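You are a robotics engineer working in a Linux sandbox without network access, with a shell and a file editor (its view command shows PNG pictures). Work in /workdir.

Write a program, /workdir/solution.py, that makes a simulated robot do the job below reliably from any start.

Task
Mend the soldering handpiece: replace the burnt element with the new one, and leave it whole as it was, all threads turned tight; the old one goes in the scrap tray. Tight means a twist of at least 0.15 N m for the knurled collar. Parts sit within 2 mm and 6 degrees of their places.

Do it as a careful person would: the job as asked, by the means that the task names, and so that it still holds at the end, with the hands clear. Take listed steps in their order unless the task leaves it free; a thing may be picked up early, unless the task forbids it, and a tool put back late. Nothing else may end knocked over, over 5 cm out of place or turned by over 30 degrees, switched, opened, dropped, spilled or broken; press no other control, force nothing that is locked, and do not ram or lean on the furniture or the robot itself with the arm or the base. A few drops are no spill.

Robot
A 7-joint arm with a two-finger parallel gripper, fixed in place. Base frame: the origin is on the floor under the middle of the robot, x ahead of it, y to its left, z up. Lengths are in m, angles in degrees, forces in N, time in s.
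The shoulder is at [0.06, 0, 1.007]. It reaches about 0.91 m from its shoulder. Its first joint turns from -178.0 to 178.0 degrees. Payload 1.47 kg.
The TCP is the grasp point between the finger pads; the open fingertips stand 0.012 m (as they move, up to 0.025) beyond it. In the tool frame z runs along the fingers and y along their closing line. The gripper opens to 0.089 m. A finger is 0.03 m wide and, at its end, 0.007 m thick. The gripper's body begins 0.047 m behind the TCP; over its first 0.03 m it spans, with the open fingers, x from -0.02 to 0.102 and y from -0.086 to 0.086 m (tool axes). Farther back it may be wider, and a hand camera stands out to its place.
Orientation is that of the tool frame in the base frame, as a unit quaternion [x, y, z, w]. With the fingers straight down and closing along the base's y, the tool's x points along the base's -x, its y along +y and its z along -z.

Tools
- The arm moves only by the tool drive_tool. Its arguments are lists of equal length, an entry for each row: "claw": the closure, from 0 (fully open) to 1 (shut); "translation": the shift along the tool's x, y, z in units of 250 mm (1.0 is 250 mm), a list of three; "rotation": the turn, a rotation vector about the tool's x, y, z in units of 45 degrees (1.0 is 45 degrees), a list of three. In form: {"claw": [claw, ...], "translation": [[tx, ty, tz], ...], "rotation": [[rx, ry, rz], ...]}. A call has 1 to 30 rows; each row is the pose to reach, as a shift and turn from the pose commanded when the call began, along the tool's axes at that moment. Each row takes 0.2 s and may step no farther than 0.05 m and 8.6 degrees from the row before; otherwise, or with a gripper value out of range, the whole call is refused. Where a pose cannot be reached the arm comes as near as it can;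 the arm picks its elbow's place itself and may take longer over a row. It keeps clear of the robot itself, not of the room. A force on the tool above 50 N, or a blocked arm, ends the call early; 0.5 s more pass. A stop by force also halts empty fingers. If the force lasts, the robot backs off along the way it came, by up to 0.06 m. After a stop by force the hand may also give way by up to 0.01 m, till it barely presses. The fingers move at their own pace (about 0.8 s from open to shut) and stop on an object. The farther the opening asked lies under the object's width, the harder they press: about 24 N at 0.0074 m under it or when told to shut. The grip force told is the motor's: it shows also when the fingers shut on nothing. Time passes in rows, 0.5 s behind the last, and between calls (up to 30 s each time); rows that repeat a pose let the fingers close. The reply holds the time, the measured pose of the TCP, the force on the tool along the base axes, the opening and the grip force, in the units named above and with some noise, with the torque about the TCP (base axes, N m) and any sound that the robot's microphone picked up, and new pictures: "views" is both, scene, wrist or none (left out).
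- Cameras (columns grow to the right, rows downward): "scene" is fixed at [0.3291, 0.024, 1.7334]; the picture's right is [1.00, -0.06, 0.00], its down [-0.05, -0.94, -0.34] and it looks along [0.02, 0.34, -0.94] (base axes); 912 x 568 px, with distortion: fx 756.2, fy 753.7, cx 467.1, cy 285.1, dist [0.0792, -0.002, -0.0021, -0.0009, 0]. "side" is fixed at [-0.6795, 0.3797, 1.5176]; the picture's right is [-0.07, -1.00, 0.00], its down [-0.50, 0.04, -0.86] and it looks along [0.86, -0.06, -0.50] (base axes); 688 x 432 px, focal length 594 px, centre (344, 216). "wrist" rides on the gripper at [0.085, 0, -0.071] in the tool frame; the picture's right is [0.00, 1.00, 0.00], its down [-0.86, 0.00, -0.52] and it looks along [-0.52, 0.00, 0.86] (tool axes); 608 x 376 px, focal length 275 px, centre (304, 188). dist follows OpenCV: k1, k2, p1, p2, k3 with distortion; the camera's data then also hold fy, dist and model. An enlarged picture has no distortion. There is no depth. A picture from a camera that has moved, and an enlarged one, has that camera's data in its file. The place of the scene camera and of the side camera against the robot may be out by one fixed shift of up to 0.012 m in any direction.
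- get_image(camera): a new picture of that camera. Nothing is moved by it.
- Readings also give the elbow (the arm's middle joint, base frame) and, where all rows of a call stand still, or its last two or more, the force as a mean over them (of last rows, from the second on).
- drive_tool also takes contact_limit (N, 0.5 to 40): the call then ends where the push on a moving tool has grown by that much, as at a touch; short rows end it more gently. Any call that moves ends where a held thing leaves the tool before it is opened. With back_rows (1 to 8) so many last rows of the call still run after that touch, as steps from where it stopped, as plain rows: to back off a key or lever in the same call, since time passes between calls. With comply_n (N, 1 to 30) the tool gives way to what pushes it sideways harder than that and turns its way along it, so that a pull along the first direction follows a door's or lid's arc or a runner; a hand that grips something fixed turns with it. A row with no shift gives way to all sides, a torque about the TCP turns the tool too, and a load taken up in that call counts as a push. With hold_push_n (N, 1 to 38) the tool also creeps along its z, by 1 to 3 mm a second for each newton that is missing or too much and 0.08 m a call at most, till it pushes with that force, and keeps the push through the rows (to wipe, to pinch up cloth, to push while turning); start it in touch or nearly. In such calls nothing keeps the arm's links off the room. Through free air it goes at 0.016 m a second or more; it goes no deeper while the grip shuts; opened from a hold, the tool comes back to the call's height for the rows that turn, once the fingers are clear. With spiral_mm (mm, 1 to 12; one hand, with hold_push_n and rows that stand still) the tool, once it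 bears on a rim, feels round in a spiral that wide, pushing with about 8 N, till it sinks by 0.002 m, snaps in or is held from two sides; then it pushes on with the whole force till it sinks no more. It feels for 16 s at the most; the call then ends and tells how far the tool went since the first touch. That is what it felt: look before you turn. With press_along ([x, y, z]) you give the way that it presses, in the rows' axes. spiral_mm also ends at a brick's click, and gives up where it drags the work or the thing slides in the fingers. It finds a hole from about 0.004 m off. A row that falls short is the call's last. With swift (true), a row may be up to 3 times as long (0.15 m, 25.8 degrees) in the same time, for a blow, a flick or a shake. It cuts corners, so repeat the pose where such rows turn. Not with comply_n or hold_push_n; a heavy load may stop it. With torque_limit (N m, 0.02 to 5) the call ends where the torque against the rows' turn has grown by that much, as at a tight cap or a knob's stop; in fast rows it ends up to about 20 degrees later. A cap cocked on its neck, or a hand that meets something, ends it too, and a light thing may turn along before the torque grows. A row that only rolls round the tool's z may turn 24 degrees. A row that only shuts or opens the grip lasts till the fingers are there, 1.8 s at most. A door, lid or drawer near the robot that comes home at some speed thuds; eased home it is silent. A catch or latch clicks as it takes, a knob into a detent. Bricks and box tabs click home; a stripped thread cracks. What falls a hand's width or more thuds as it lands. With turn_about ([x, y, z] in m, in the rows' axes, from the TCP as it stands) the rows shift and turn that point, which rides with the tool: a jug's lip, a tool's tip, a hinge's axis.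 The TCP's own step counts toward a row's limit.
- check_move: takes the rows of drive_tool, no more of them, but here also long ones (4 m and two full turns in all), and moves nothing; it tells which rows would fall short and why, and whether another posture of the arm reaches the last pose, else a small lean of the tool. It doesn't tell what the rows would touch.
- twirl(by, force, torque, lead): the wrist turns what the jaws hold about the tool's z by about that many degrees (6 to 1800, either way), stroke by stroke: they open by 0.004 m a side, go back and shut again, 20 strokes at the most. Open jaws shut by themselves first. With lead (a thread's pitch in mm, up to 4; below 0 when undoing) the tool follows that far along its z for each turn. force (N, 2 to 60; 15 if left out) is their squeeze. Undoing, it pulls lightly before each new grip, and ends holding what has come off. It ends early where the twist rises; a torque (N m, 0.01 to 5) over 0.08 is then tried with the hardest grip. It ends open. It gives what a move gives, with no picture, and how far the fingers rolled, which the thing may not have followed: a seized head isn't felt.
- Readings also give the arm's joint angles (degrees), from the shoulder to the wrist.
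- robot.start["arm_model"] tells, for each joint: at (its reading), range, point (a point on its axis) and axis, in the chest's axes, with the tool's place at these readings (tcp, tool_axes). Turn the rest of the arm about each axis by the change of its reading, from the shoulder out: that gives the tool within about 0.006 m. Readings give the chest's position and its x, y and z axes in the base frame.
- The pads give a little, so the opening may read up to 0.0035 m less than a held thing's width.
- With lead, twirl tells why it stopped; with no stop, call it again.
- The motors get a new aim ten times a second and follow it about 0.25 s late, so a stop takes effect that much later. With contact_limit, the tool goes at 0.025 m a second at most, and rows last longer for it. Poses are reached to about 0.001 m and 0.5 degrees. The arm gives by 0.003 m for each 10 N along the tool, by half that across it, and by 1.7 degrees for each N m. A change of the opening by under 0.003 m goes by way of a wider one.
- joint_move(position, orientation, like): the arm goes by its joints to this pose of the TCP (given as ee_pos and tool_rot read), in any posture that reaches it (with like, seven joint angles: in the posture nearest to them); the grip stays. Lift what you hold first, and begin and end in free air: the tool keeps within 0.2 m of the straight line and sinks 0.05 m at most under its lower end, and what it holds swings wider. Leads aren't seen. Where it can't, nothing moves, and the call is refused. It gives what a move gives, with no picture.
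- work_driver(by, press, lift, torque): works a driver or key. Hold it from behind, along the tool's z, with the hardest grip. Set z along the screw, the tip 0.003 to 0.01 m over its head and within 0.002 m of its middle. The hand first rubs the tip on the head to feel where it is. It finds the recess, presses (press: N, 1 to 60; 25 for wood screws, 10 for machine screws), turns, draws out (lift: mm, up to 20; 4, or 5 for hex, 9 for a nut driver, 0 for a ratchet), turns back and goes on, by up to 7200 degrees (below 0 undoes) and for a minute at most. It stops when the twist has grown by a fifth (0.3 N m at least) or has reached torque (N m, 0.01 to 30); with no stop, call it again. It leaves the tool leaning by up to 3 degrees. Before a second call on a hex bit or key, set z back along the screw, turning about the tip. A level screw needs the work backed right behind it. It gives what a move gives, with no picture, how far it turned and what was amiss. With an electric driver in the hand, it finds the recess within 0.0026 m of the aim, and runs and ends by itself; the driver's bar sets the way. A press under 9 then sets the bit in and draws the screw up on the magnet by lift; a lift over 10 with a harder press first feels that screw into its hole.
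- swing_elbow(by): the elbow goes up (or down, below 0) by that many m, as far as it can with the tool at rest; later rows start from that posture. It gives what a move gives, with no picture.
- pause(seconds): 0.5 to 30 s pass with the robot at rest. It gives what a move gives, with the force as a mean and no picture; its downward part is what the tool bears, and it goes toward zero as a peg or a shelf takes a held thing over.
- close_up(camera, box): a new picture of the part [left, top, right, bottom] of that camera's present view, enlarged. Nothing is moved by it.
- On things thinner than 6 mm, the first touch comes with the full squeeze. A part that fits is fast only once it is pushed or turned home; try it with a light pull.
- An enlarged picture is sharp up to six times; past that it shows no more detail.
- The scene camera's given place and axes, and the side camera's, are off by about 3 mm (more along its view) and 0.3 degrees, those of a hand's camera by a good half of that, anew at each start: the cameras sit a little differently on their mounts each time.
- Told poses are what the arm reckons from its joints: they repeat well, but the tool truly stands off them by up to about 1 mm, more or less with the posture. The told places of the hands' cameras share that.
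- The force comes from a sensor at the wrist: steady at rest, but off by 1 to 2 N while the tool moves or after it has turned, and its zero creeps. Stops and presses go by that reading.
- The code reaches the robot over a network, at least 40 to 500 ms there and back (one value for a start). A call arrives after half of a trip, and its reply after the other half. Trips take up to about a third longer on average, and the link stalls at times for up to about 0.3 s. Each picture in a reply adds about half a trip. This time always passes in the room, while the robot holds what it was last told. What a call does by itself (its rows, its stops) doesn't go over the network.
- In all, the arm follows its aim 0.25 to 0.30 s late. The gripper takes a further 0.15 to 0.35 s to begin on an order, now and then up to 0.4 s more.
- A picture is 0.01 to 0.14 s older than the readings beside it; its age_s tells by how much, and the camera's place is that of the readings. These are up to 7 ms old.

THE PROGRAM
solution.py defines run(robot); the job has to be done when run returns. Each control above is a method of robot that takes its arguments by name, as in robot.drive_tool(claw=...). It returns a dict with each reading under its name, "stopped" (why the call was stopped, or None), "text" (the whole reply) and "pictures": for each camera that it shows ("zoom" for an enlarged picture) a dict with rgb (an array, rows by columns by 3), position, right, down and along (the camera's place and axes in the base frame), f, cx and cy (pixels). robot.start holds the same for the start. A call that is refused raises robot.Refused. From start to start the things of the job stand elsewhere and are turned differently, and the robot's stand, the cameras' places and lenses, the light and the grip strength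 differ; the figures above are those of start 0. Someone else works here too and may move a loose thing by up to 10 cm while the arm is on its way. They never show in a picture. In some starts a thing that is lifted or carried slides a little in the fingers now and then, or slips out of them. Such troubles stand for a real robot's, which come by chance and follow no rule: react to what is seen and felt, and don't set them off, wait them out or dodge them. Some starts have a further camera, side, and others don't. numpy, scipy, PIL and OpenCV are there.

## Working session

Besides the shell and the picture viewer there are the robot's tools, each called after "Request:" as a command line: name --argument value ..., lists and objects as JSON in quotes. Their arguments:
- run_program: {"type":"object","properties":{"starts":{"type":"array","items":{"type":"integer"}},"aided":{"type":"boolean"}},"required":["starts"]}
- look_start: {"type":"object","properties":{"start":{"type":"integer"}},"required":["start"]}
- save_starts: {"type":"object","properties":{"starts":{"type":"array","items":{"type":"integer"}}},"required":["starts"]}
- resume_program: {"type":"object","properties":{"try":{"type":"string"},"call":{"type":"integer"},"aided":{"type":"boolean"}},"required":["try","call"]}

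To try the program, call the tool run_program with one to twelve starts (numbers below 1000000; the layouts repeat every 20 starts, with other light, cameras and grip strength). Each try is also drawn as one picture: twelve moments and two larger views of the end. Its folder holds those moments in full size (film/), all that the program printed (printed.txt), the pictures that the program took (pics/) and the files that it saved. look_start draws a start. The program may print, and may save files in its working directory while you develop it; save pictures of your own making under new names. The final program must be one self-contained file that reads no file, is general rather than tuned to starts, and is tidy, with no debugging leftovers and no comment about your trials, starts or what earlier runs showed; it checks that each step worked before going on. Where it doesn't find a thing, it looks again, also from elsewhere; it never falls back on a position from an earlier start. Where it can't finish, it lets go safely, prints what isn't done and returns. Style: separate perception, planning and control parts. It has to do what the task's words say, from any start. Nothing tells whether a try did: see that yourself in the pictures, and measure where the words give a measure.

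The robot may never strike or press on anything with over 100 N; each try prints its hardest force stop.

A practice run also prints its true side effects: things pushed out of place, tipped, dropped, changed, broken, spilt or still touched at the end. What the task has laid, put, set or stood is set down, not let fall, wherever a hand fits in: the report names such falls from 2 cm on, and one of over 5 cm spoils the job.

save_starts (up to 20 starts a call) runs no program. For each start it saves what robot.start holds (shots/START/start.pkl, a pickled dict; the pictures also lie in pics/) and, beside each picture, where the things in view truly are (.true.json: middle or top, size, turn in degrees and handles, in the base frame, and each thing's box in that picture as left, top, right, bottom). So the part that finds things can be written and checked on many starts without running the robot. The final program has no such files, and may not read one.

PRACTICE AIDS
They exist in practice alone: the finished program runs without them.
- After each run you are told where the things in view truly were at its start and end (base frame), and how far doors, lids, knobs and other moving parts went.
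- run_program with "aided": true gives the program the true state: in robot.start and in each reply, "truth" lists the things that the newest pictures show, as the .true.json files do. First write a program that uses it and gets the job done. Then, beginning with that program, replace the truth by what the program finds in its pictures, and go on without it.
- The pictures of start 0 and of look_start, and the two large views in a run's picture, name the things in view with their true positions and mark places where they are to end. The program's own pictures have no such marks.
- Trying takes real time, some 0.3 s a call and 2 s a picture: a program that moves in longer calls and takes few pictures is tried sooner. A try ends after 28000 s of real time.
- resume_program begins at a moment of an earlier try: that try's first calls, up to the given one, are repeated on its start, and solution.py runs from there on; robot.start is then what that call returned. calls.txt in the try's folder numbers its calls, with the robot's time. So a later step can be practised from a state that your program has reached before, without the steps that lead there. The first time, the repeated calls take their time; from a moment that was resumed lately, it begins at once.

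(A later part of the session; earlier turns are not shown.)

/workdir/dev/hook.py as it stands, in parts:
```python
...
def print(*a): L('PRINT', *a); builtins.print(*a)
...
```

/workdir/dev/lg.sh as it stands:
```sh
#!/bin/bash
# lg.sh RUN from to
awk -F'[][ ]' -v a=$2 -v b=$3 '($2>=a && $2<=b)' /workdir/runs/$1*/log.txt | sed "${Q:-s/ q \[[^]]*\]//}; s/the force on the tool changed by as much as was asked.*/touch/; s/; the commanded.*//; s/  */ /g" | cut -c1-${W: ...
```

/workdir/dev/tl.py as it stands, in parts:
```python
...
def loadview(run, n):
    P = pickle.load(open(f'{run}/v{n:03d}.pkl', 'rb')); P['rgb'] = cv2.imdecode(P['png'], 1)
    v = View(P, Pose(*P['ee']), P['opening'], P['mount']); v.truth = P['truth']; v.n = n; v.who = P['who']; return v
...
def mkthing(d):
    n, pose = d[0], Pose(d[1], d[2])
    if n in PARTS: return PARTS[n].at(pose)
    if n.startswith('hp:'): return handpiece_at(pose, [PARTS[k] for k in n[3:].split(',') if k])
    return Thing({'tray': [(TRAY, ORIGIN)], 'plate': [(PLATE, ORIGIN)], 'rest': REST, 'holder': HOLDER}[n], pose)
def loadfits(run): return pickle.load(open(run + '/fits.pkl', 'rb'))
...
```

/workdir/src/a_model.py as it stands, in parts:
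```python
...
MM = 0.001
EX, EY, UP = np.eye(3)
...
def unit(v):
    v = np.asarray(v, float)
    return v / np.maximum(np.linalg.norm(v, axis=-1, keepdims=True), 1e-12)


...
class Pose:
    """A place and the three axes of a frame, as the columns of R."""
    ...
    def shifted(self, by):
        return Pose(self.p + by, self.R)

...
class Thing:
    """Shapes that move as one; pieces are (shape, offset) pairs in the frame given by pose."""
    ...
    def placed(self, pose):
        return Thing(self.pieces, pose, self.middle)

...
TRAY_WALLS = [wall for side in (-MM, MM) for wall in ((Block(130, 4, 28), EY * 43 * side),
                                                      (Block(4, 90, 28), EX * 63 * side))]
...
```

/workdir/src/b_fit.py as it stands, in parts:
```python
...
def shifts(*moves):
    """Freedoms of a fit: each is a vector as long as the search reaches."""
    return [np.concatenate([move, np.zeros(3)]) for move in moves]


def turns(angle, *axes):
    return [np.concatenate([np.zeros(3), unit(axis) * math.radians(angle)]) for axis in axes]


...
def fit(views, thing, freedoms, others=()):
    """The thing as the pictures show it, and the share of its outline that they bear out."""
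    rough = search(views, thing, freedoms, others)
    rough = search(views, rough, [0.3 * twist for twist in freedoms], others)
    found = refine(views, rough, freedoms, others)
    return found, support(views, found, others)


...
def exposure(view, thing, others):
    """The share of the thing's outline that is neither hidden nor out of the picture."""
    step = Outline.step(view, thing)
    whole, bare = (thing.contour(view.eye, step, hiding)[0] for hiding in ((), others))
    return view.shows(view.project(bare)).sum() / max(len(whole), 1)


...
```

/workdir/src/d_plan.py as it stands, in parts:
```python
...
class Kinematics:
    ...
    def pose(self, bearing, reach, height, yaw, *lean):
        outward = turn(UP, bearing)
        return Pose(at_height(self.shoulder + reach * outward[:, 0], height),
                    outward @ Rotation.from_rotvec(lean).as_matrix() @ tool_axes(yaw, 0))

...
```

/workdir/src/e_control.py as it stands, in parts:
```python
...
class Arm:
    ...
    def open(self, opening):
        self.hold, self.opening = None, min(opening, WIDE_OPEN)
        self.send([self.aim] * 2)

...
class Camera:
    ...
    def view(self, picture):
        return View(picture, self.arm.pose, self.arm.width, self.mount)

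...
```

Request:
run_program --starts '[41,33,36,37]' --aided true

```text
start 41: the program ran to its end; ended at 1446 s after 612 calls; force stops 0; side effects: none; picture: runs/020_start41/film.png
truly, at the start (base frame, m): copper soldering bit middle [0.428, 0.442, 0.91], turned -45.0 degrees; steel barrel middle [0.428, 0.442, 0.885], turned -45.0 degrees; new element middle [0.239, 0.453, 0.787], turned -53.0 degrees; knurled collar middle [0.428, 0.442, 0.853], turned -45.0 degrees; scrap top [0.462, 0.295, 0.744], turned -46.0 degrees; remote control middle [0.608, 0.12, 0.748], turned -41.0 degrees; scrap tray middle [0.462, 0.295, 0.754], turned -46.0 degrees; white return box right front ear middle [0.695, -0.02, 0.741], turned to -0.0 degrees (shut 90.0, open 0.0); white return box inner wall middle [0.732, 0.102, 0.741], turned to -0.0 degrees (shut 90.0, open 0.0); repaired tuner middle [0.72, 0.234, 0.749], turned -50.0 degrees; white return box wall top middle [0.753, 0.081, 0.741], turned to -0.0 degrees (shut 90.0, open 0.0); white return box front wall middle [0.774, 0.06, 0.741], turned to -0.0 degrees (shut 90.0, open 0.0)
truly, at the end (base frame, m): copper soldering bit middle [0.428, 0.442, 0.91], turned 11.0 degrees; steel barrel middle [0.428, 0.442, 0.885], turned -68.0 degrees; new element middle [0.428, 0.442, 0.875], turned -73.0 degrees; knurled collar middle [0.428, 0.442, 0.853], turned -145.0 degrees; burnt element middle [0.464, 0.296, 0.748], turned 144.0 degrees; scrap top [0.462, 0.295, 0.744], turned -46.0 degrees; scrap tray middle [0.462, 0.295, 0.754], turned -46.0 degrees; remote control middle [0.608, 0.12, 0.748], turned -41.0 degrees; leaflet middle [0.636, 0.564, 0.873], turned -54.0 degrees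; repaired tuner middle [0.72, 0.234, 0.749], turned -50.0 degrees; black peg rest middle [0.302, 0.502, 0.756], turned -53.0 degrees; white return box inner wall middle [0.732, 0.102, 0.741], turned to -0.0 degrees (shut 90.0, open 0.0)
truly, parts that move: white return box right front ear turns from 90 (shut) to 0 (open) degrees: -0 at the start, -0 to -0 on the way, -0 at the end; white return box inner wall turns from 90 (shut) to 0 (open) degrees: -0 at the start, -0 to -0 on the way, -0 at the end; white return box wall top turns from 90 (shut) to 0 (open) degrees: -0 at the start, -0 to -0 on the way, -0 at the end; white return box front wall turns from 90 (shut) to 0 (open) degrees: -0 at the start, -0 to -0 on the way, -0 at the end; white return box left front ear turns from 90 (shut) to 0 (open) degrees: -0 at the start, -0 to -0 on the way, -0 at the end
Trouble: the collar has left the fingers.
Trouble: the barrel has left the fingers.
Trouble: the collar has left the fingers.
The handpiece is mended.

start 33: the program ran to its end; ended at 750 s after 318 calls; force stops 0; side effects: si collar on the floor; picture: runs/020_start33/film.png
truly, at the start (base frame, m): copper soldering bit middle [0.392, 0.477, 0.91], turned -45.0 degrees; steel barrel middle [0.392, 0.477, 0.885], turned -45.0 degrees; new element middle [0.228, 0.447, 0.787], turned -37.0 degrees; knurled collar middle [0.392, 0.477, 0.853], turned -45.0 degrees; scrap top [0.506, 0.404, 0.744], turned -32.0 degrees
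truly, at the end (base frame, m): copper soldering bit middle [0.392, 0.477, 0.91], turned -45.0 degrees; steel barrel middle [0.392, 0.477, 0.885], turned -45.0 degrees; new element middle [0.228, 0.447, 0.787], turned -37.0 degrees; knurled collar middle [-1.114, 0.824, 0.008], turned -134.0 degrees; scrap top [0.506, 0.404, 0.744], turned -32.0 degrees; scrap tray middle [0.506, 0.404, 0.754], turned -32.0 degrees; repaired tuner middle [0.685, 0.27, 0.749], turned -50.0 degrees; leaflet middle [0.559, 0.629, 0.873], turned -48.0 degrees; remote control middle [0.573, 0.156, 0.748], turned -41.0 degrees; black peg rest middle [0.276, 0.511, 0.756], turned -37.0 degrees; white return box inner wall middle [0.697, 0.137, 0.741], turned to -0.0 degrees (shut 90.0, open 0.0); white return box wall top middle [0.718, 0.117, 0.741], turned to -0.0 degrees (shut 90.0, open 0.0)
truly, parts that move: white return box inner wall turns from 90 (shut) to 0 (open) degrees: -0 at the start, -0 to -0 on the way, -0 at the end; white return box wall top turns from 90 (shut) to 0 (open) degrees: -0 at the start, -0 to -0 on the way, -0 at the end; white return box front wall turns from 90 (shut) to 0 (open) degrees: -0 at the start, -0 to -0 on the way, -0 at the end; white return box left front ear turns from 90 (shut) to 0 (open) degrees: -0 at the start, -0 to -0 on the way, -0 at the end
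Trouble: the collar has left the fingers.
Trouble: the collar was not found.
Trouble: the collar was not found.
Trouble: the collar was not found.
Not done: take the collar off; take the barrel off; take the bit off; lay the burnt element in the scrap tray; put the new element in; push the new element home; put the bit on; put the barrel on; screw the collar tight; check the scrap tray.

start 36: the program ran to its end; ended at 1933 s after 949 calls; force stops 0; side effects: none; picture: runs/020_start36/film.png
truly, at the start (base frame, m): copper soldering bit middle [0.357, 0.513, 0.91], turned -45.0 degrees; steel barrel middle [0.357, 0.513, 0.885], turned -45.0 degrees; new element middle [0.12, 0.521, 0.787], turned -61.0 degrees; knurled collar middle [0.357, 0.513, 0.853], turned -45.0 degrees; scrap top [0.461, 0.383, 0.744], turned -133.0 degrees; remote control middle [0.537, 0.191, 0.748], turned -41.0 degrees; scrap tray middle [0.461, 0.383, 0.754], turned -133.0 degrees; white return box right front ear middle [0.624, 0.05, 0.741], turned to -0.0 degrees (shut 90.0, open 0.0)
truly, at the end (base frame, m): copper soldering bit middle [0.357, 0.513, 0.91], turned 36.0 degrees; steel barrel middle [0.357, 0.513, 0.885], turned -52.0 degrees; new element middle [0.357, 0.513, 0.875], turned -81.0 degrees; knurled collar middle [0.357, 0.513, 0.853], turned 83.0 degrees; burnt element middle [0.461, 0.383, 0.748], turned 46.0 degrees; scrap top [0.461, 0.383, 0.744], turned -133.0 degrees; scrap tray middle [0.461, 0.383, 0.754], turned -133.0 degrees; repaired tuner middle [0.649, 0.305, 0.749], turned -50.0 degrees; remote control middle [0.537, 0.191, 0.748], turned -41.0 degrees; leaflet middle [0.527, 0.682, 0.873], turned -43.0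 degrees; white return box inner wall middle [0.662, 0.173, 0.741], turned to -0.0 degrees (shut 90.0, open 0.0); white return box wall top middle [0.682, 0.152, 0.741], turned to -0.0 degrees (shut 90.0, open 0.0); black peg rest middle [0.189, 0.56, 0.756], turned -61.0 degrees
truly, parts that move: white return box right front ear turns from 90 (shut) to 0 (open) degrees: -0 at the start, -0 to -0 on the way, -0 at the end; white return box inner wall turns from 90 (shut) to 0 (open) degrees: -0 at the start, -0 to -0 on the way, -0 at the end; white return box wall top turns from 90 (shut) to 0 (open) degrees: -0 at the start, -0 to -0 on the way, -0 at the end; white return box front wall turns from 90 (shut) to 0 (open) degrees: -0 at the start, -0 to -0 on the way, -0 at the end; white return box left front ear turns from 90 (shut) to 0 (open) degrees: -0 at the start, -0 to -0 on the way, -0 at the end
Trouble: the collar has left the fingers.
Trouble: the soldering bit has left the fingers.
Trouble: the soldering bit was not found.
Trouble: the soldering bit was not found.
Trouble: the burnt element has left the fingers.
Trouble: the soldering bit has left the fingers.
Trouble: the collar has left the fingers.
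The handpiece is mended.

start 37: the program ran to its end; ended at 886 s after 383 calls; force stops 0; side effects: none; picture: runs/020_start37/film.png
truly, at the start (base frame, m): copper soldering bit middle [0.392, 0.407, 0.91], turned -45.0 degrees; steel barrel middle [0.392, 0.407, 0.885], turned -45.0 degrees; new element middle [0.163, 0.429, 0.787], turned -72.0 degrees; knurled collar middle [0.392, 0.407, 0.853], turned -45.0 degrees; scrap top [0.396, 0.258, 0.744], turned -30.0 degrees; black peg rest middle [0.239, 0.455, 0.756], turned -72.0 degrees
truly, at the end (base frame, m): copper soldering bit middle [0.213, 0.445, 0.78], turned 21.0 degrees; steel barrel middle [0.264, 0.463, 0.785], turned -44.0 degrees; new element middle [0.163, 0.429, 0.787], turned -72.0 degrees; knurled collar middle [0.315, 0.48, 0.76], turned 174.0 degrees; burnt element middle [0.395, 0.25, 0.748], turned -47.0 degrees; scrap top [0.424, 0.226, 0.744], turned -45.0 degrees; scrap tray middle [0.424, 0.226, 0.754], turned -45.0 degrees; remote control middle [0.573, 0.085, 0.748], turned -41.0 degrees; black peg rest middle [0.239, 0.454, 0.756], turned -72.0 degrees; repaired tuner middle [0.685, 0.199, 0.749], turned -50.0 degrees
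truly, parts that move: white return box inner wall turns from 90 (shut) to 0 (open) degrees: -0 at the start, -0 to -0 on the way, -0 at the end; white return box wall top turns from 90 (shut) to 0 (open) degrees: -0 at the start, -0 to -0 on the way, -0 at the end; white return box front wall turns from 90 (shut) to 0 (open) degrees: -0 at the start, -0 to -0 on the way, -0 at the end; white return box right front ear turns from 90 (shut) to 0 (open) degrees: -0 at the start, -0 to -0 on the way, -0 at the end; white return box left front ear turns from 90 (shut) to 0 (open) degrees: -0 at the start, -0 to -0 on the way, -0 at the end
Trouble: the barrel has left the fingers.
Trouble: the burnt element has left the fingers.
Trouble: the burnt element is not where it was.
Trouble: the fingers shut to 9 mm at the burnt element.
Trouble: the fingers shut to 9 mm at the burnt element.
Not done: lay the burnt element in the scrap tray; put the new element in; push the new element home; put the bit on; put the barrel on; screw the collar tight; check the scrap tray.
```

```bash
cd /workdir; python3 dev/dig.py 020_start36;  python3 dev/dig.py 020_start37; python3 dev/dig.py 020_start41 | cut -c1-200
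```

```text
020_start36 s83 m97 m88 m82 m93 m83 m97 m88 m82 m93 m83 J f93 d95 
  @34 collar peg: J H95 
  !! @146 DROP collar [260. 599. 898.] <thud> 
  !! @149 Trouble: the collar has left the fingers. FREE_HAND@149 RESURVEY@151 f56 f52 f88 d83 
  @170 collar peg: P83 H80 H86 G76 f87 d90 
  @193 barrel peg: P92 B68 B88 H93 H94 G80 f92 d98 
  @231 soldering bit peg: P98 H85 
  !! @242 DROP soldering bit [332. 522. 930.] <thud> 
  !! @245 Trouble: the soldering bit has left the fingers. FREE_HAND@245 RESURVEY@247 J f61 d31 f30 d26 f28 d10 f31 f25 f21 SEARCH_BENCH@272 f94 f64 f89 f41 f39 f42 f47 f38 f49 f100 f65 f86 f0 f100 f34 
  !! @298 Trouble: the soldering bit was not found. FREE_HAND@298 RESURVEY@300 J f71 d20 f24 d17 f25 d27 f26 f19 f19 SEARCH_BENCH@325 f30 f35 f37 f48 f32 f59 f49 f50 f47 f87 f47 f56 f100 f100 f28 
  !! @351 Trouble: the soldering bit was not found. FREE_HAND@351 RESURVEY@353 J f65 d43 f26 d45 f27 d40 f33 f23 f21 SEARCH_BENCH@378 f44 f39 f89 f78 f25 f35 f0 f91 d92 
  @396 soldering bit peg: SPARE P94 SPARE H92 f86 d92 RESURVEY@415 f89 d89 P86 H94 H97 G92 f96 d95 
  @454 burnt element scrap: P85 <pop> H92 
  !! @466 DROP burnt element [381. 481. 878.] <thud> 
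  !! @469 Trouble: the burnt element has left the fingers. FREE_HAND@469 RESURVEY@471 J f61 d7 f13 d16 f24 d8 f16 SEARCH_BENCH@492 f11 f40 f62 f88 d95 
  @502 burnt element scrap: P93 H95 J f90 d85 
  @526 new element seat: P95 H93 H91 S78 <snap> f95 d97 PUSH_HOME@549 
  @549 new element seat: P93 
  @562 soldering bit seat: P98 H91 
  !! @573 DROP soldering bit [334. 521. 920.] <thud> 
  !! @576 Trouble: the soldering bit has left the fingers. FREE_HAND@576 RESURVEY@578 f63 d26 f30 d17 f29 d27 f27 f21 f17 SEARCH_BENCH@601 f80 f45 f40 f85 d88 
  @611 soldering bit seat: P92 H91 H97 S68 f97 d90 
  @636 barrel seat: P96 H90 H89 S63 f90 d84 
  @660 collar seat: P82 H83 
  !! @671 DROP collar [259. 600. 930.] <thud> 
  !! @674 Trouble: the collar has left the fingers. FREE_HAND@674 RESURVEY@676 f58 f49 f89 d82 
  @695 collar seat: P84 H83 H83 S84 f75 d79 SCREW_COLLAR@720 J t.01 t.05 t.06 t.02 t.07 t.06 t.06 t.04 t.05 t.09 t.05 t-0.00 t.02 t.05 t.04 t.05 t.05 t.05 t.05 t.04 t.05 t.05 t-0.01 t.03 t.08 t.04 t.07 t.07 t.08 t.05 t.07 t.08 t.09 t.08 t.08 t.07 t.09 t.10 t.10 t.07 t.09 t.11 t.04 t.05 t-0.01 t.00 t.02 t-0.01 t-0.00 t.07 t.01 t.04 t.03 t.02 t.02 t-0.04 t-0.04 t.02 t.00 t.00 t-0.00 t.05 t-0.00 t.03 t.01 t.01 t.04 t-0.00 t.03 t.05 t.08 t.04 t.10 t.08 t.10 t.08 t.07 t.01 t-0.00 t.00 t-0.00 t.00 t.03 t.05 t.00 t.02 t.00 t.02 t-0.01 t.29 t.27 t.20 t.25 t.25 t.17 t.16 t.07 t.08 t.23 t.27 t.35 t.28 t.39 t.41 t.02 f94 d67 RESURVEY@933 f87 d92 
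  @947 burnt element scrap: 
  !! @947 The handpiece is mended. FREE_HAND@947 1933s cpu248
020_start37 s83 m91 m92 m83 m91 m86 m91 m92 m83 m91 m86 J f96 d99 
  @34 collar peg: J H95 H97 G88 J f88 d85 
  @139 barrel peg: P93 B69 B94 H94 
  !! @164 DROP barrel [264. 462. 904.] <thud> 
  !! @167 Trouble: the barrel has left the fingers. FREE_HAND@167 RESURVEY@169 f74 d31 f51 d44 f52 d10 f35 f94 d97 
  @192 barrel peg: P95 H91 H90 G95 f94 d96 
  @216 soldering bit peg: P99 H87 H87 G95 f94 d94 
  @240 burnt element scrap: P88 <pop> H92 
  !! @252 DROP burnt element [370. 310. 877.] <thud> 
  !! @255 Trouble: the burnt element has left the fingers. FREE_HAND@255 RESURVEY@257 f15 f26 SEARCH_BENCH@271 J f87 f47 f76 f90 d0 f0 d90 
  @286 burnt element scrap: NUDGE@286 P93 f65 d45 f69 d58 f0 d90 SPARE RESURVEY@310 P0 
  !! @324 Trouble: the burnt element is not where it was. FREE_HAND@324 RESURVEY@326 J f91 d0 f0 d85 
  @345 burnt element scrap: P90 
  !! @354 Trouble: the fingers shut to 9 mm at the burnt element. FREE_HAND@354 RESURVEY@356 f84 d86 
  @370 burnt element scrap: P90 
  !! @379 Trouble: the fingers shut to 9 mm at the burnt element. FREE_HAND@379 
  !! @381 Not done: lay the burnt element in the scrap tray; put the new element in; push the new element home; put the bit on; put the barrel on; screw the collar tight; check the scrap tray. FREE_HAND@381 886s cpu132
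020_start41 s69 m88 m84 m80 m90 m78 m88 m84 m80 m90 m78 J f96 d94 
  @34 collar peg: H94 
  !! @139 DROP collar [368. 549. 955.] <thud> 
  !! @142 Trouble: the collar has left the fingers. FREE_HAND@142 RESURVEY@144 f54 f40 f10 f16 SEARCH_BENCH@162 f73 f34 f35 f72 d70 
  @172 collar peg: SPARE P89 SPARE H77 f65 d84 RESURVEY@195 J J f82 d83 P84 H86 H80 G80 f83 d80 
  @239 barrel peg: P93 B71 B94 H92 
  !! @264 DROP barrel [323. 517. 956.] <thud> 
  !! @267 Trouble: the barrel has left the fingers. FREE_HAND@267 RESURVEY@269 f77 d30 f50 d37 f40 J d23 f37 f91 d98 
  @294 barrel peg: P91 H92 H87 G86 f89 d98 
  @318 soldering bit peg: P98 H84 H91 G91 f97 d86 
  @342 burnt element scrap: P85 <pop> H83 f91 d87 
  @363 new element seat: P89 H88 H90 S73 SPIRAL@383 <snap> f93 d97 PUSH_HOME@389 
  @389 new element seat: P91 
  @402 soldering bit seat: P93 H82 H91 S79 f95 d93 
  @425 barrel seat: P93 H92 H93 S70 f88 d81 
  @449 collar seat: P77 H83 
  !! @460 DROP collar [366. 550. 961.] <thud> 
  !! @463 Trouble: the collar has left the fingers. FREE_HAND@463 RESURVEY@465 f58 f36 f87 d80 
  @483 collar seat: P82 H85 H84 S90 SPIRAL@502 f76 d71 SCREW_COLLAR@509 J t-0.00 t.13 t.01 t.05 t.07 t.26 t.22 t.36 t.34 t.00 f90 d63 RESURVEY@596 f91 d86 
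  @610 burnt element scrap: 
  !! @610 The handpiece is mended. FREE_HAND@610 1446s cpu169
```

```bash
cd /workdir && W=200 bash dev/lg.sh 020_start37 278 324 | grep -v 'find_tray\|find_plate\|overviews'; W=200 bash dev/lg.sh 020_start37 340 356 | grep -v 'find_tray\|find_plate\|overviews'
```

```text
[278 618s] FIT#152 free_fit<search_bench burnt element [70] share 0.31 at [287.61 450.13 770.59] moved [-24.25 -2.88 3.15] 18.0deg tilt 107.2 TRUTH err [-101.65 198.49 12.23] tilt 92 0.2s
[278 618s] FIT#153 free_fit<search_bench burnt element [70] share 0.12 at [229.81 483.72 753.31] moved [-23.12 -3.1 -0.12] 8.1deg tilt 84.0 TRUTH err [-100.52 198.27 8.96] tilt 92 0.1s
[278 618s] FIT#154 free_fit<search_bench burnt element [70] share 0.47 at [271.43 461.82 766.46] moved [ -4.01 -19.6 11.42] 21.6deg tilt 21.6 TRUTH err [-81.41 181.77 51. ] tilt 92 0.1s
[279 618s] FIT#155 free_fit<search_bench burnt element [71] share 0.76 at [330.76 230.87 747.64] moved [ 3.9 18.55 -4.21] 4.6deg tilt 94.5 TRUTH err [-13.5 -10.08 -3.13] tilt 92 0.2s
[279 618s] FIT#156 free_fit<search_bench burnt element [71] share 0.28 at [370.6 289.5 749.87] moved [ 7.26 17.62 -0.94] 3.7deg tilt 92.8 TRUTH err [-10.13 -11.01 0.15] tilt 92 0.1s
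[279 618s] FIT#157 free_fit<search_bench burnt element [71] share 0.33 at [327.72 235.74 735.43] moved [-11.83 6.1 -11.94] 23.0deg tilt 23.0 TRUTH err [-29.23 -22.54 19.65] tilt 92 0.1s
[280 623s] travel<examine 11 tip [365. 277.2 848.7] F [-0.2, 0.3, 0.1] Mz 0.01 w 0.0888 
[281 623s] FIT#158 free_fit<examine burnt element [72] share 0.90 at [379.88 301.72 752.43] moved [ 0.49 -2.71 -8.32] 2.7deg tilt 93.2 TRUTH err [0.41 0.45 2.46] tilt 92 0.2s
[282 629s] travel<examine 22 tip [356.8 276.1 844. ] F [-0.4, 0.4, 0.0] Mz 0.01 w 0.0888 
[283 629s] FIT#159 depth_fit<examine burnt element [73] share 0.00 at [377.94 300.8 747.74] moved [-1.57 -1.19 -3.5 ] 2.1deg tilt 91.3 TRUTH err [-1.16 -0.73 -1.03] tilt 92 0.1s
[283 629s] FIT#160 free_fit<examine burnt element [73] share 0.00 at [377.07 305.6 755.83] moved [-0.71 0.37 -5.84] 2.8deg tilt 94.7 TRUTH err [-0.79 3.53 4.94] tilt 92 0.0s
[284 636s] travel<examine 30 tip [364.7 267.3 843.7] F [-0.1, 0.6, 0.0] Mz 0.0 w 0.0888 
[285 638s] travel<examine 8 tip [365.8 265.5 843.9] F [-0.2, 0.5, 0.2] Mz 0.01 w 0.0888 
[286 638s] FIT#161 depth_fit<examine burnt element [74] share 0.90 at [378.7 300.96 749.68] moved [-1.1 -0.83 -2.14] 1.0deg tilt 92.2 TRUTH err [-0.69 -0.38 0.32] tilt 92 0.2s
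[286 638s] >> bring burnt element scrap
[286 638s] >> nudge burnt element
[287 644s] open<nudge 2 tip [365.8 265.5 843.9] F [-0.1, 0.3, 0.2] Mz 0.0 w 0.0313 
[288 650s] travel<approach 22 tip [353.4 263.2 858.3] F [0.0, 0.0, -0.1] Mz 0.0 w 0.0313 
[290 651s] feel<approach 1 tip [353.5 263. 858.3] F [0.0, 0.0, 0.0] Mz 0.0 w 0.0313 
[291 651s] FIT#162 sight_part<reach_for burnt element [76] share 0.92 at [378.89 301.08 749.68] moved [0.19 0.12 0. ] 0.0deg tilt 92.2 TRUTH err [-0.5 -0.26 0.32] tilt 92 0.2s
[291 651s] FIT#163 sight_part<reach_for burnt element [76] share 0.93 at [378.87 301.11 749.76] moved [0.19 0.14 0. ] 0.1deg tilt 92.4 TRUTH err [-0.5 -0.24 0.32] tilt 92 0.1s
[292 652s] go<reach_down 3 tip [353.5 263. 858.3] F [0.0, -0.1, 0.0] Mz 0.0 w 0.0313 
[293 659s] feel<reach_down 29 tip [353.9 262.6 745.7] F [-0.2, 0.2, -0.1] Mz 0.0 w 0.0313 
[294 665s] open<nudge 2 tip [354.2 262.7 746.2] F [-0.9, -0.4, 1.4] Mz -0.02 w 0.0097 
[295 667s] feel<nudge 8 tip [380.4 248. 747.3] F [-0.3, 0.0, 0.2] Mz 0.0 w 0.0097 
[296 669s] open<nudge 2 tip [380. 247.7 746.2] F [0.0, -0.1, -0.2] Mz 0.0 w 0.0315 
[297 671s] go<rise 10 tip [379.8 247.9 860.5] F [0.1, -0.2, -0.1] Mz 0.0 w 0.0315 
[297 671s] >> locate burnt element
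[298 673s] travel<examine 6 tip [365.4 274.1 838.5] F [-0.1, 0.0, -0.2] Mz 0.0 w 0.0315 
[299 673s] FIT#164 free_fit<examine burnt element [77] share 0.65 at [401.05 279.09 752.65] moved [ 15.63 -17.17 3.24] 13.3deg tilt 91.8 TRUTH err [-13.87 -0.43 3.56] tilt 92 0.2s
[300 677s] travel<examine 15 tip [413.4 240.3 837. ] F [0.2, 0.1, 0.0] Mz 0.02 w 0.0315 
[301 677s] FIT#165 depth_fit<examine burnt element [78] share 0.45 at [398.88 275.16 738.06] moved [ -2.37 -3.71 -11.71] 4.7deg tilt 87.1 TRUTH err [-16.24 -4.14 -8.15] tilt 92 0.2s
[301 677s] FIT#166 free_fit<examine burnt element [78] share 0.69 at [407.68 282.27 741.59] moved [ 27.01 -17.21 -1.13] 12.1deg tilt 80.8 TRUTH err [-2.49 -0.47 -0.81] tilt 92 0.1s
[302 684s] travel<examine 30 tip [362.3 275.4 877.6] F [-0.3, 0.0, -0.5] Mz 0.0 w 0.0315 
[303 686s] travel<examine 5 tip [361.5 276.2 830.2] F [-0.1, 0.1, -0.6] Mz 0.0 w 0.0315 
[304 686s] FIT#167 depth_fit<examine burnt element [79] share 0.58 at [403.71 286.24 740.39] moved [-7.05 5.74 -8.42] 13.2deg tilt 92.7 TRUTH err [-9.54 5.27 -9.23] tilt 92 0.2s
[304 686s] FIT#168 free_fit<examine burnt element [79] share 0.00 at [378.89 301.08 749.68] moved [0. 0. 0.] 0.0deg tilt 92.2 TRUTH err [-29.5 16.74 0.32] tilt 92 0.0s
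[305 693s] travel<examine 30 tip [381.1 255.4 843.6] F [0.2, -0.2, -0.3] Mz 0.0 w 0.0315 
[306 697s] travel<examine 15 tip [387.2 248.1 837.2] F [0.3, 0.4, 0.1] Mz 0.0 w 0.0315 
[307 697s] FIT#169 depth_fit<examine burnt element [80] share 0.90 at [415.33 277.79 749.98] moved [ 1.84 -0.24 2.11] 15.7deg tilt 91.1 TRUTH err [-0.66 -0.7 1.3 ] tilt 92 0.2s
[307 697s] >> take burnt element <lambda> 
[308 702s] open<take 2 tip [387.3 248.2 837.4] F [0.2, 0.2, -0.2] Mz 0.0 w 0.0205 
[309 710s] travel<approach 29 tip [385.3 248.6 857.3] F [0.1, 0.0, 0.0] Mz 0.0 w 0.0205 
[310 710s] >> resurvey
[321 737s] travel<approach 10 tip [408. 225. 857.7] F [0.4, 0.1, -0.1] Mz 0.01 w 0.0205 
[323 738s] feel<approach 1 tip [408.1 225.1 857.9] F [0.0, 0.0, 0.0] Mz 0.0 w 0.0205 
[324 738s] FIT#185 sight_part<reach_for burnt element [88] share 0.00 at [444.36 246.45 749.98] moved [0. 0. 0.] 0.0deg tilt 91.1 TRUTH err [ 23.25 -25.39 1.3 ] tilt 92 0.1s
[324 738s] FIT#186 sight_part<reach_for burnt element [88] share 0.00 at [444.36 246.45 749.98] moved [0. 0. 0.] 0.0deg tilt 91.1 TRUTH err [ 23.25 -25.39 1.3 ] tilt 92 0.1s
[324 738s] PRINT Trouble: the burnt element is not where it was.
[324 738s] >> free_hand
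[340 774s] FIT#202 free_fit<examine burnt element [94] share 0.91 at [416.84 278.77 752.6 ] moved [-22.49 26.23 1.3 ] 13.6deg tilt 93.3 TRUTH err [0.69 0.51 2.6 ] tilt 92 0.2s
[341 779s] travel<examine 18 tip [386.2 259.2 844.5] F [-0.4, 0.5, -0.4] Mz 0.0 w 0.0276 
[342 779s] FIT#203 depth_fit<examine burnt element [95] share 0.00 at [416.58 279.76 749.78] moved [0.25 0.43 0.44] 5.5deg tilt 87.9 0.2s
[342 779s] FIT#204 free_fit<examine burnt element [95] share 0.00 at [417.73 271.56 739.76] moved [-22.99 21.35 -3.24] 14.6deg tilt 79.6 0.2s
[343 786s] travel<examine 30 tip [393.7 249.4 844.1] F [0.0, 0.2, 0.2] Mz 0.0 w 0.0276 
[344 788s] travel<examine 8 tip [395.8 248.5 843.9] F [-0.1, 0.1, 0.3] Mz 0.0 w 0.0276 
[345 788s] FIT#205 depth_fit<examine burnt element [96] share 0.85 at [415.64 278.13 749.7 ] moved [-1.11 -0.8 -2.07] 1.4deg tilt 91.9 TRUTH err [-0.42 -0.29 0.53] tilt 92 0.2s
[345 788s] >> bring burnt element scrap
[345 788s] >> take burnt element scrap 
[346 792s] open<take 2 tip [395.8 248.5 843.9] F [-0.3, 0.1, 0.1] Mz -0.01 w 0.0205 
[347 798s] travel<approach 22 tip [371.2 234.4 859.4] F [0.0, 0.1, 0.3] Mz -0.01 w 0.0205 
[349 799s] feel<approach 1 tip [371.3 234.4 859.4] F [0.1, -0.1, -0.1] Mz 0.0 w 0.0205 
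[350 799s] FIT#206 sight_part<reach_for burnt element [98] share 0.90 at [415.46 278.01 749.7 ] moved [-0.18 -0.11 0. ] 0.0deg tilt 91.9 TRUTH err [-0.6 -0.4 0.53] tilt 92 0.2s
[350 799s] FIT#207 sight_part<reach_for burnt element [98] share 0.88 at [415.62 277.88 749.88] moved [-0.15 -0.1 -0. ] 0.4deg tilt 92.2 TRUTH err [-0.57 -0.38 0.53] tilt 92 0.1s
[351 800s] go<reach_down 3 tip [371.3 234.4 859.4] F [0.1, 0.0, 0.0] Mz 0.0 w 0.0205 
[352 807s] feel<reach_down 29 tip [371.5 234.4 747. ] F [0.2, 0.4, 0.4] Mz 0.01 w 0.0205 
[353 813s] open<grip 2 tip [371.3 234.6 747.5] F [0.2, 0.6, 0.9] Mz 0.07 w 0.0092 
[354 814s] open<grip 2 tip [371.3 234.6 747.5] F [0.0, 0.1, 0.3] Mz 0.0 w 0.0207 
[354 814s] PRINT Trouble: the fingers shut to 9 mm at the burnt element.
[354 814s] >> free_hand
[355 816s] open<free_hand 2 tip [371.3 234.6 747.5] F [0.0, 0.2, 0.2] Mz 0.0 w 0.0281 
[356 820s] go<rise 21 tip [ 370.4 234.8 1015.6] F [0.1, 0.2, 0.2] Mz 0.0 w 0.0281 
[356 820s] >> resurvey
```

```bash
cd /workdir && W=200 bash dev/lg.sh 020_start36 272 300 | grep FIT | awk '{for(i=1;i<=NF;i++) if($i=="share" && ($(i+1)>0.6 || $0 ~ /examine/)) print}'; W=200 bash dev/lg.sh 020_start36 325 396 | grep FIT | grep -v 'find_' | awk '{for(i=1;i<=NF;i++) if($i=="share" && ($(i+1)>0.75 )) print}'
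```

```text
[272 587s] FIT#134 free_fit<examine soldering bit [60] share 0.21 at [163.93 546.65 738.24] moved [ -4.07 3.67 -14.33] 7.7deg tilt 7.7 TRUTH err [-32.55 -3.65 8.99] tilt 90 0.2s
[272 587s] FIT#135 free_fit<examine soldering bit [60] share 0.16 at [167.21 552.92 764.17] moved [ 0.27 3.84 -4.27] 5.0deg tilt 5.0 TRUTH err [-28.21 -3.47 35.06] tilt 90 0.2s
[276 593s] FIT#136 free_fit<search_bench soldering bit [62] share 0.94 at [166.21 550.61 750.65] moved [ 5.21 1.06 -8.25] 10.3deg tilt 93.2 TRUTH err [-2.24 1.38 -7.93] tilt 90 0.2s
[277 593s] FIT#140 free_fit<search_bench soldering bit [63] share 0.64 at [183.9 595.11 744.05] moved [-25.26 -6.85 -1.43] 25.6deg tilt 65.0 TRUTH err [ 9.29 27.47 -1.11] tilt 90 0.1s
[278 593s] FIT#142 free_fit<search_bench soldering bit [64] share 0.89 at [166.55 550.67 751.22] moved [-24.44 -0.88 -7.45] 10.2deg tilt 92.8 TRUTH err [-1.89 1.44 -7.13] tilt 90 0.2s
[291 610s] FIT#165 free_fit<search_bench soldering bit [74] share 1.00 at [214.29 577.74 746.36] moved [24.91 17.2 -6.42] 10.4deg tilt 10.3 TRUTH err [14.57 20.38 16.91] tilt 90 0.1s
[292 610s] FIT#167 free_fit<search_bench soldering bit [75] share 0.65 at [191.2 604.06 757.43] moved [-24.54 -12.59 6.38] 31.9deg tilt 77.0 TRUTH err [ 9.11 26.58 6.71] tilt 90 0.1s
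[293 610s] FIT#169 free_fit<search_bench soldering bit [76] share 0.86 at [167.2 551.75 752.71] moved [-20.88 -4.61 -5.19] 2.4deg tilt 91.2 TRUTH err [-1.22 2.57 -4.86] tilt 90 0.2s
[297 615s] FIT#175 free_fit<search_bench soldering bit [79] share 1.00 at [162.66 552.09 749.04] moved [-22.88 -0.81 -9.03] 10.1deg tilt 91.5 TRUTH err [-5.77 2.93 -8.71] tilt 90 0.1s
[344 701s] FIT#242 free_fit<search_bench soldering bit [105] share 0.85 at [167.3 551.31 753.19] moved [ 5.4 -1.21 -4.72] 7.1deg tilt 91.2 TRUTH err [-1.14 2.17 -4.39] tilt 90 0.2s
[344 701s] FIT#244 free_fit<search_bench soldering bit [105] share 0.87 at [214.41 576.98 742.74] moved [ 19.46 18.48 -10.15] 11.5deg tilt 11.5 TRUTH err [12.92 21.86 13.18] tilt 90 0.1s
[349 706s] FIT#251 free_fit<search_bench soldering bit [109] share 1.00 at [163.06 552.12 749.61] moved [ 9.38 0.13 -8.44] 4.2deg tilt 91.5 TRUTH err [-5.37 2.95 -8.11] tilt 90 0.1s
[350 706s] FIT#254 free_fit<search_bench soldering bit [110] share 1.00 at [163.09 552.29 749.68] moved [-20.58 -1.74 -8.29] 9.9deg tilt 91.3 TRUTH err [-5.33 3.08 -7.97] tilt 90 0.1s
[384 777s] FIT#300 free_fit<search_bench soldering bit [126] share 0.89 at [166.17 550.59 751.3 ] moved [-24.04 -2.16 -7.43] 10.2deg tilt 92.9 TRUTH err [-2.27 1.34 -7.11] tilt 90 0.2s
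[387 783s] FIT#303 free_fit<search_bench soldering bit [128] share 0.78 at [168.29 553.78 760.57] moved [ 8.13 6.76 -0.07] 8.1deg tilt 96.8 TRUTH err [-0.14 3.39 0.26] tilt 90 0.2s
[393 794s] FIT#313 free_fit<examine soldering bit [132] share 0.91 at [170.72 549.32 752.36] moved [ 2.44 -3.35 -3.64] 9.6deg tilt 87.4 TRUTH err [ 2.3 0.04 -3.38] tilt 90 0.2s
[396 803s] FIT#314 depth_fit<examine soldering bit [133] share 0.92 at [168.65 550.27 756.69] moved [-2. 0.67 3.27] 2.2deg tilt 89.6 TRUTH err [ 0.29 0.71 -0.11] tilt 90 0.2s
```

```bash
cd /workdir && cat > dev/u12.py <<'E'
exec(open('/workdir/dev/tl.py').read())
from multiprocessing import Pool
def job(a):
    run,i=a; f=loadfits(run)[i]; view=loadview(run,f['views'][0]); g=mkthing(f['guess']); others=[mkthing(o) for o in f['others'] if o[0]!='holder' or np.allclose(o[1],f['others'][0][1])]
    others+=[Thing(TRAY_WALLS,Pose(o[1],o[2])) for o in f['others'][1:] if o[0]=='holder']
    out=[]
    for up,lift in ((11,0),(3,0),(1.5,0),(5,4)):
        gg=g.placed(g.pose.shifted(UP*lift*MM))
        found,sh=fit([view],gg,shifts(EX*.018,EY*.018,UP*up*MM)+turns(20,*g.pose.R.T[:2]),others)
        d=found.centre-f['truth']['centre']; ray=unit(found.centre-view.eye)
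        out.append((sh,exposure(view,found,others),np.linalg.norm(np.cross(d,ray))*1000,d@ray*1000))
    return run[-11:],i,f['guess'][0],f['who'],np.array(out)
J=[(run,i) for run in sorted(glob.glob('/workdir/runs/018_*')+glob.glob('/workdir/runs/020_*')+glob.glob('/workdir/runs/019_start2*')) for i,f in enumerate(loadfits(run)) if f['who'].startswith('free_fit') and f['freedoms'][0][0]>.01 and f['truth'] and f['share']>.55 and np.linalg.norm(mkthing(f['guess']).centre-f['truth']['centre'])<.03]
print(len(J))
R=Pool(2).map(job,J); A=np.array([r[4] for r in R])
ok=(A[...,0]>=.6)&(A[...,1]>.55)
print('passed',ok.sum(0),'good',(ok&(A[...,2]<2)).sum(0),'bad',(ok&(A[...,2]>5)).sum(0),'depth rms',[np.sqrt(np.mean(A[ok[:,k],k,3]**2)).round(1) for k in range(4)])
E
time python3 dev/u12.py
```

```text
80
passed [62 60 67 59] good [55 52 58 55] bad [3 3 3 0] depth rms [np.float64(7.3), np.float64(4.5), np.float64(4.4), np.float64(6.0)]
real	0m54.820s
user	1m45.259s
sys	0m2.593s
```

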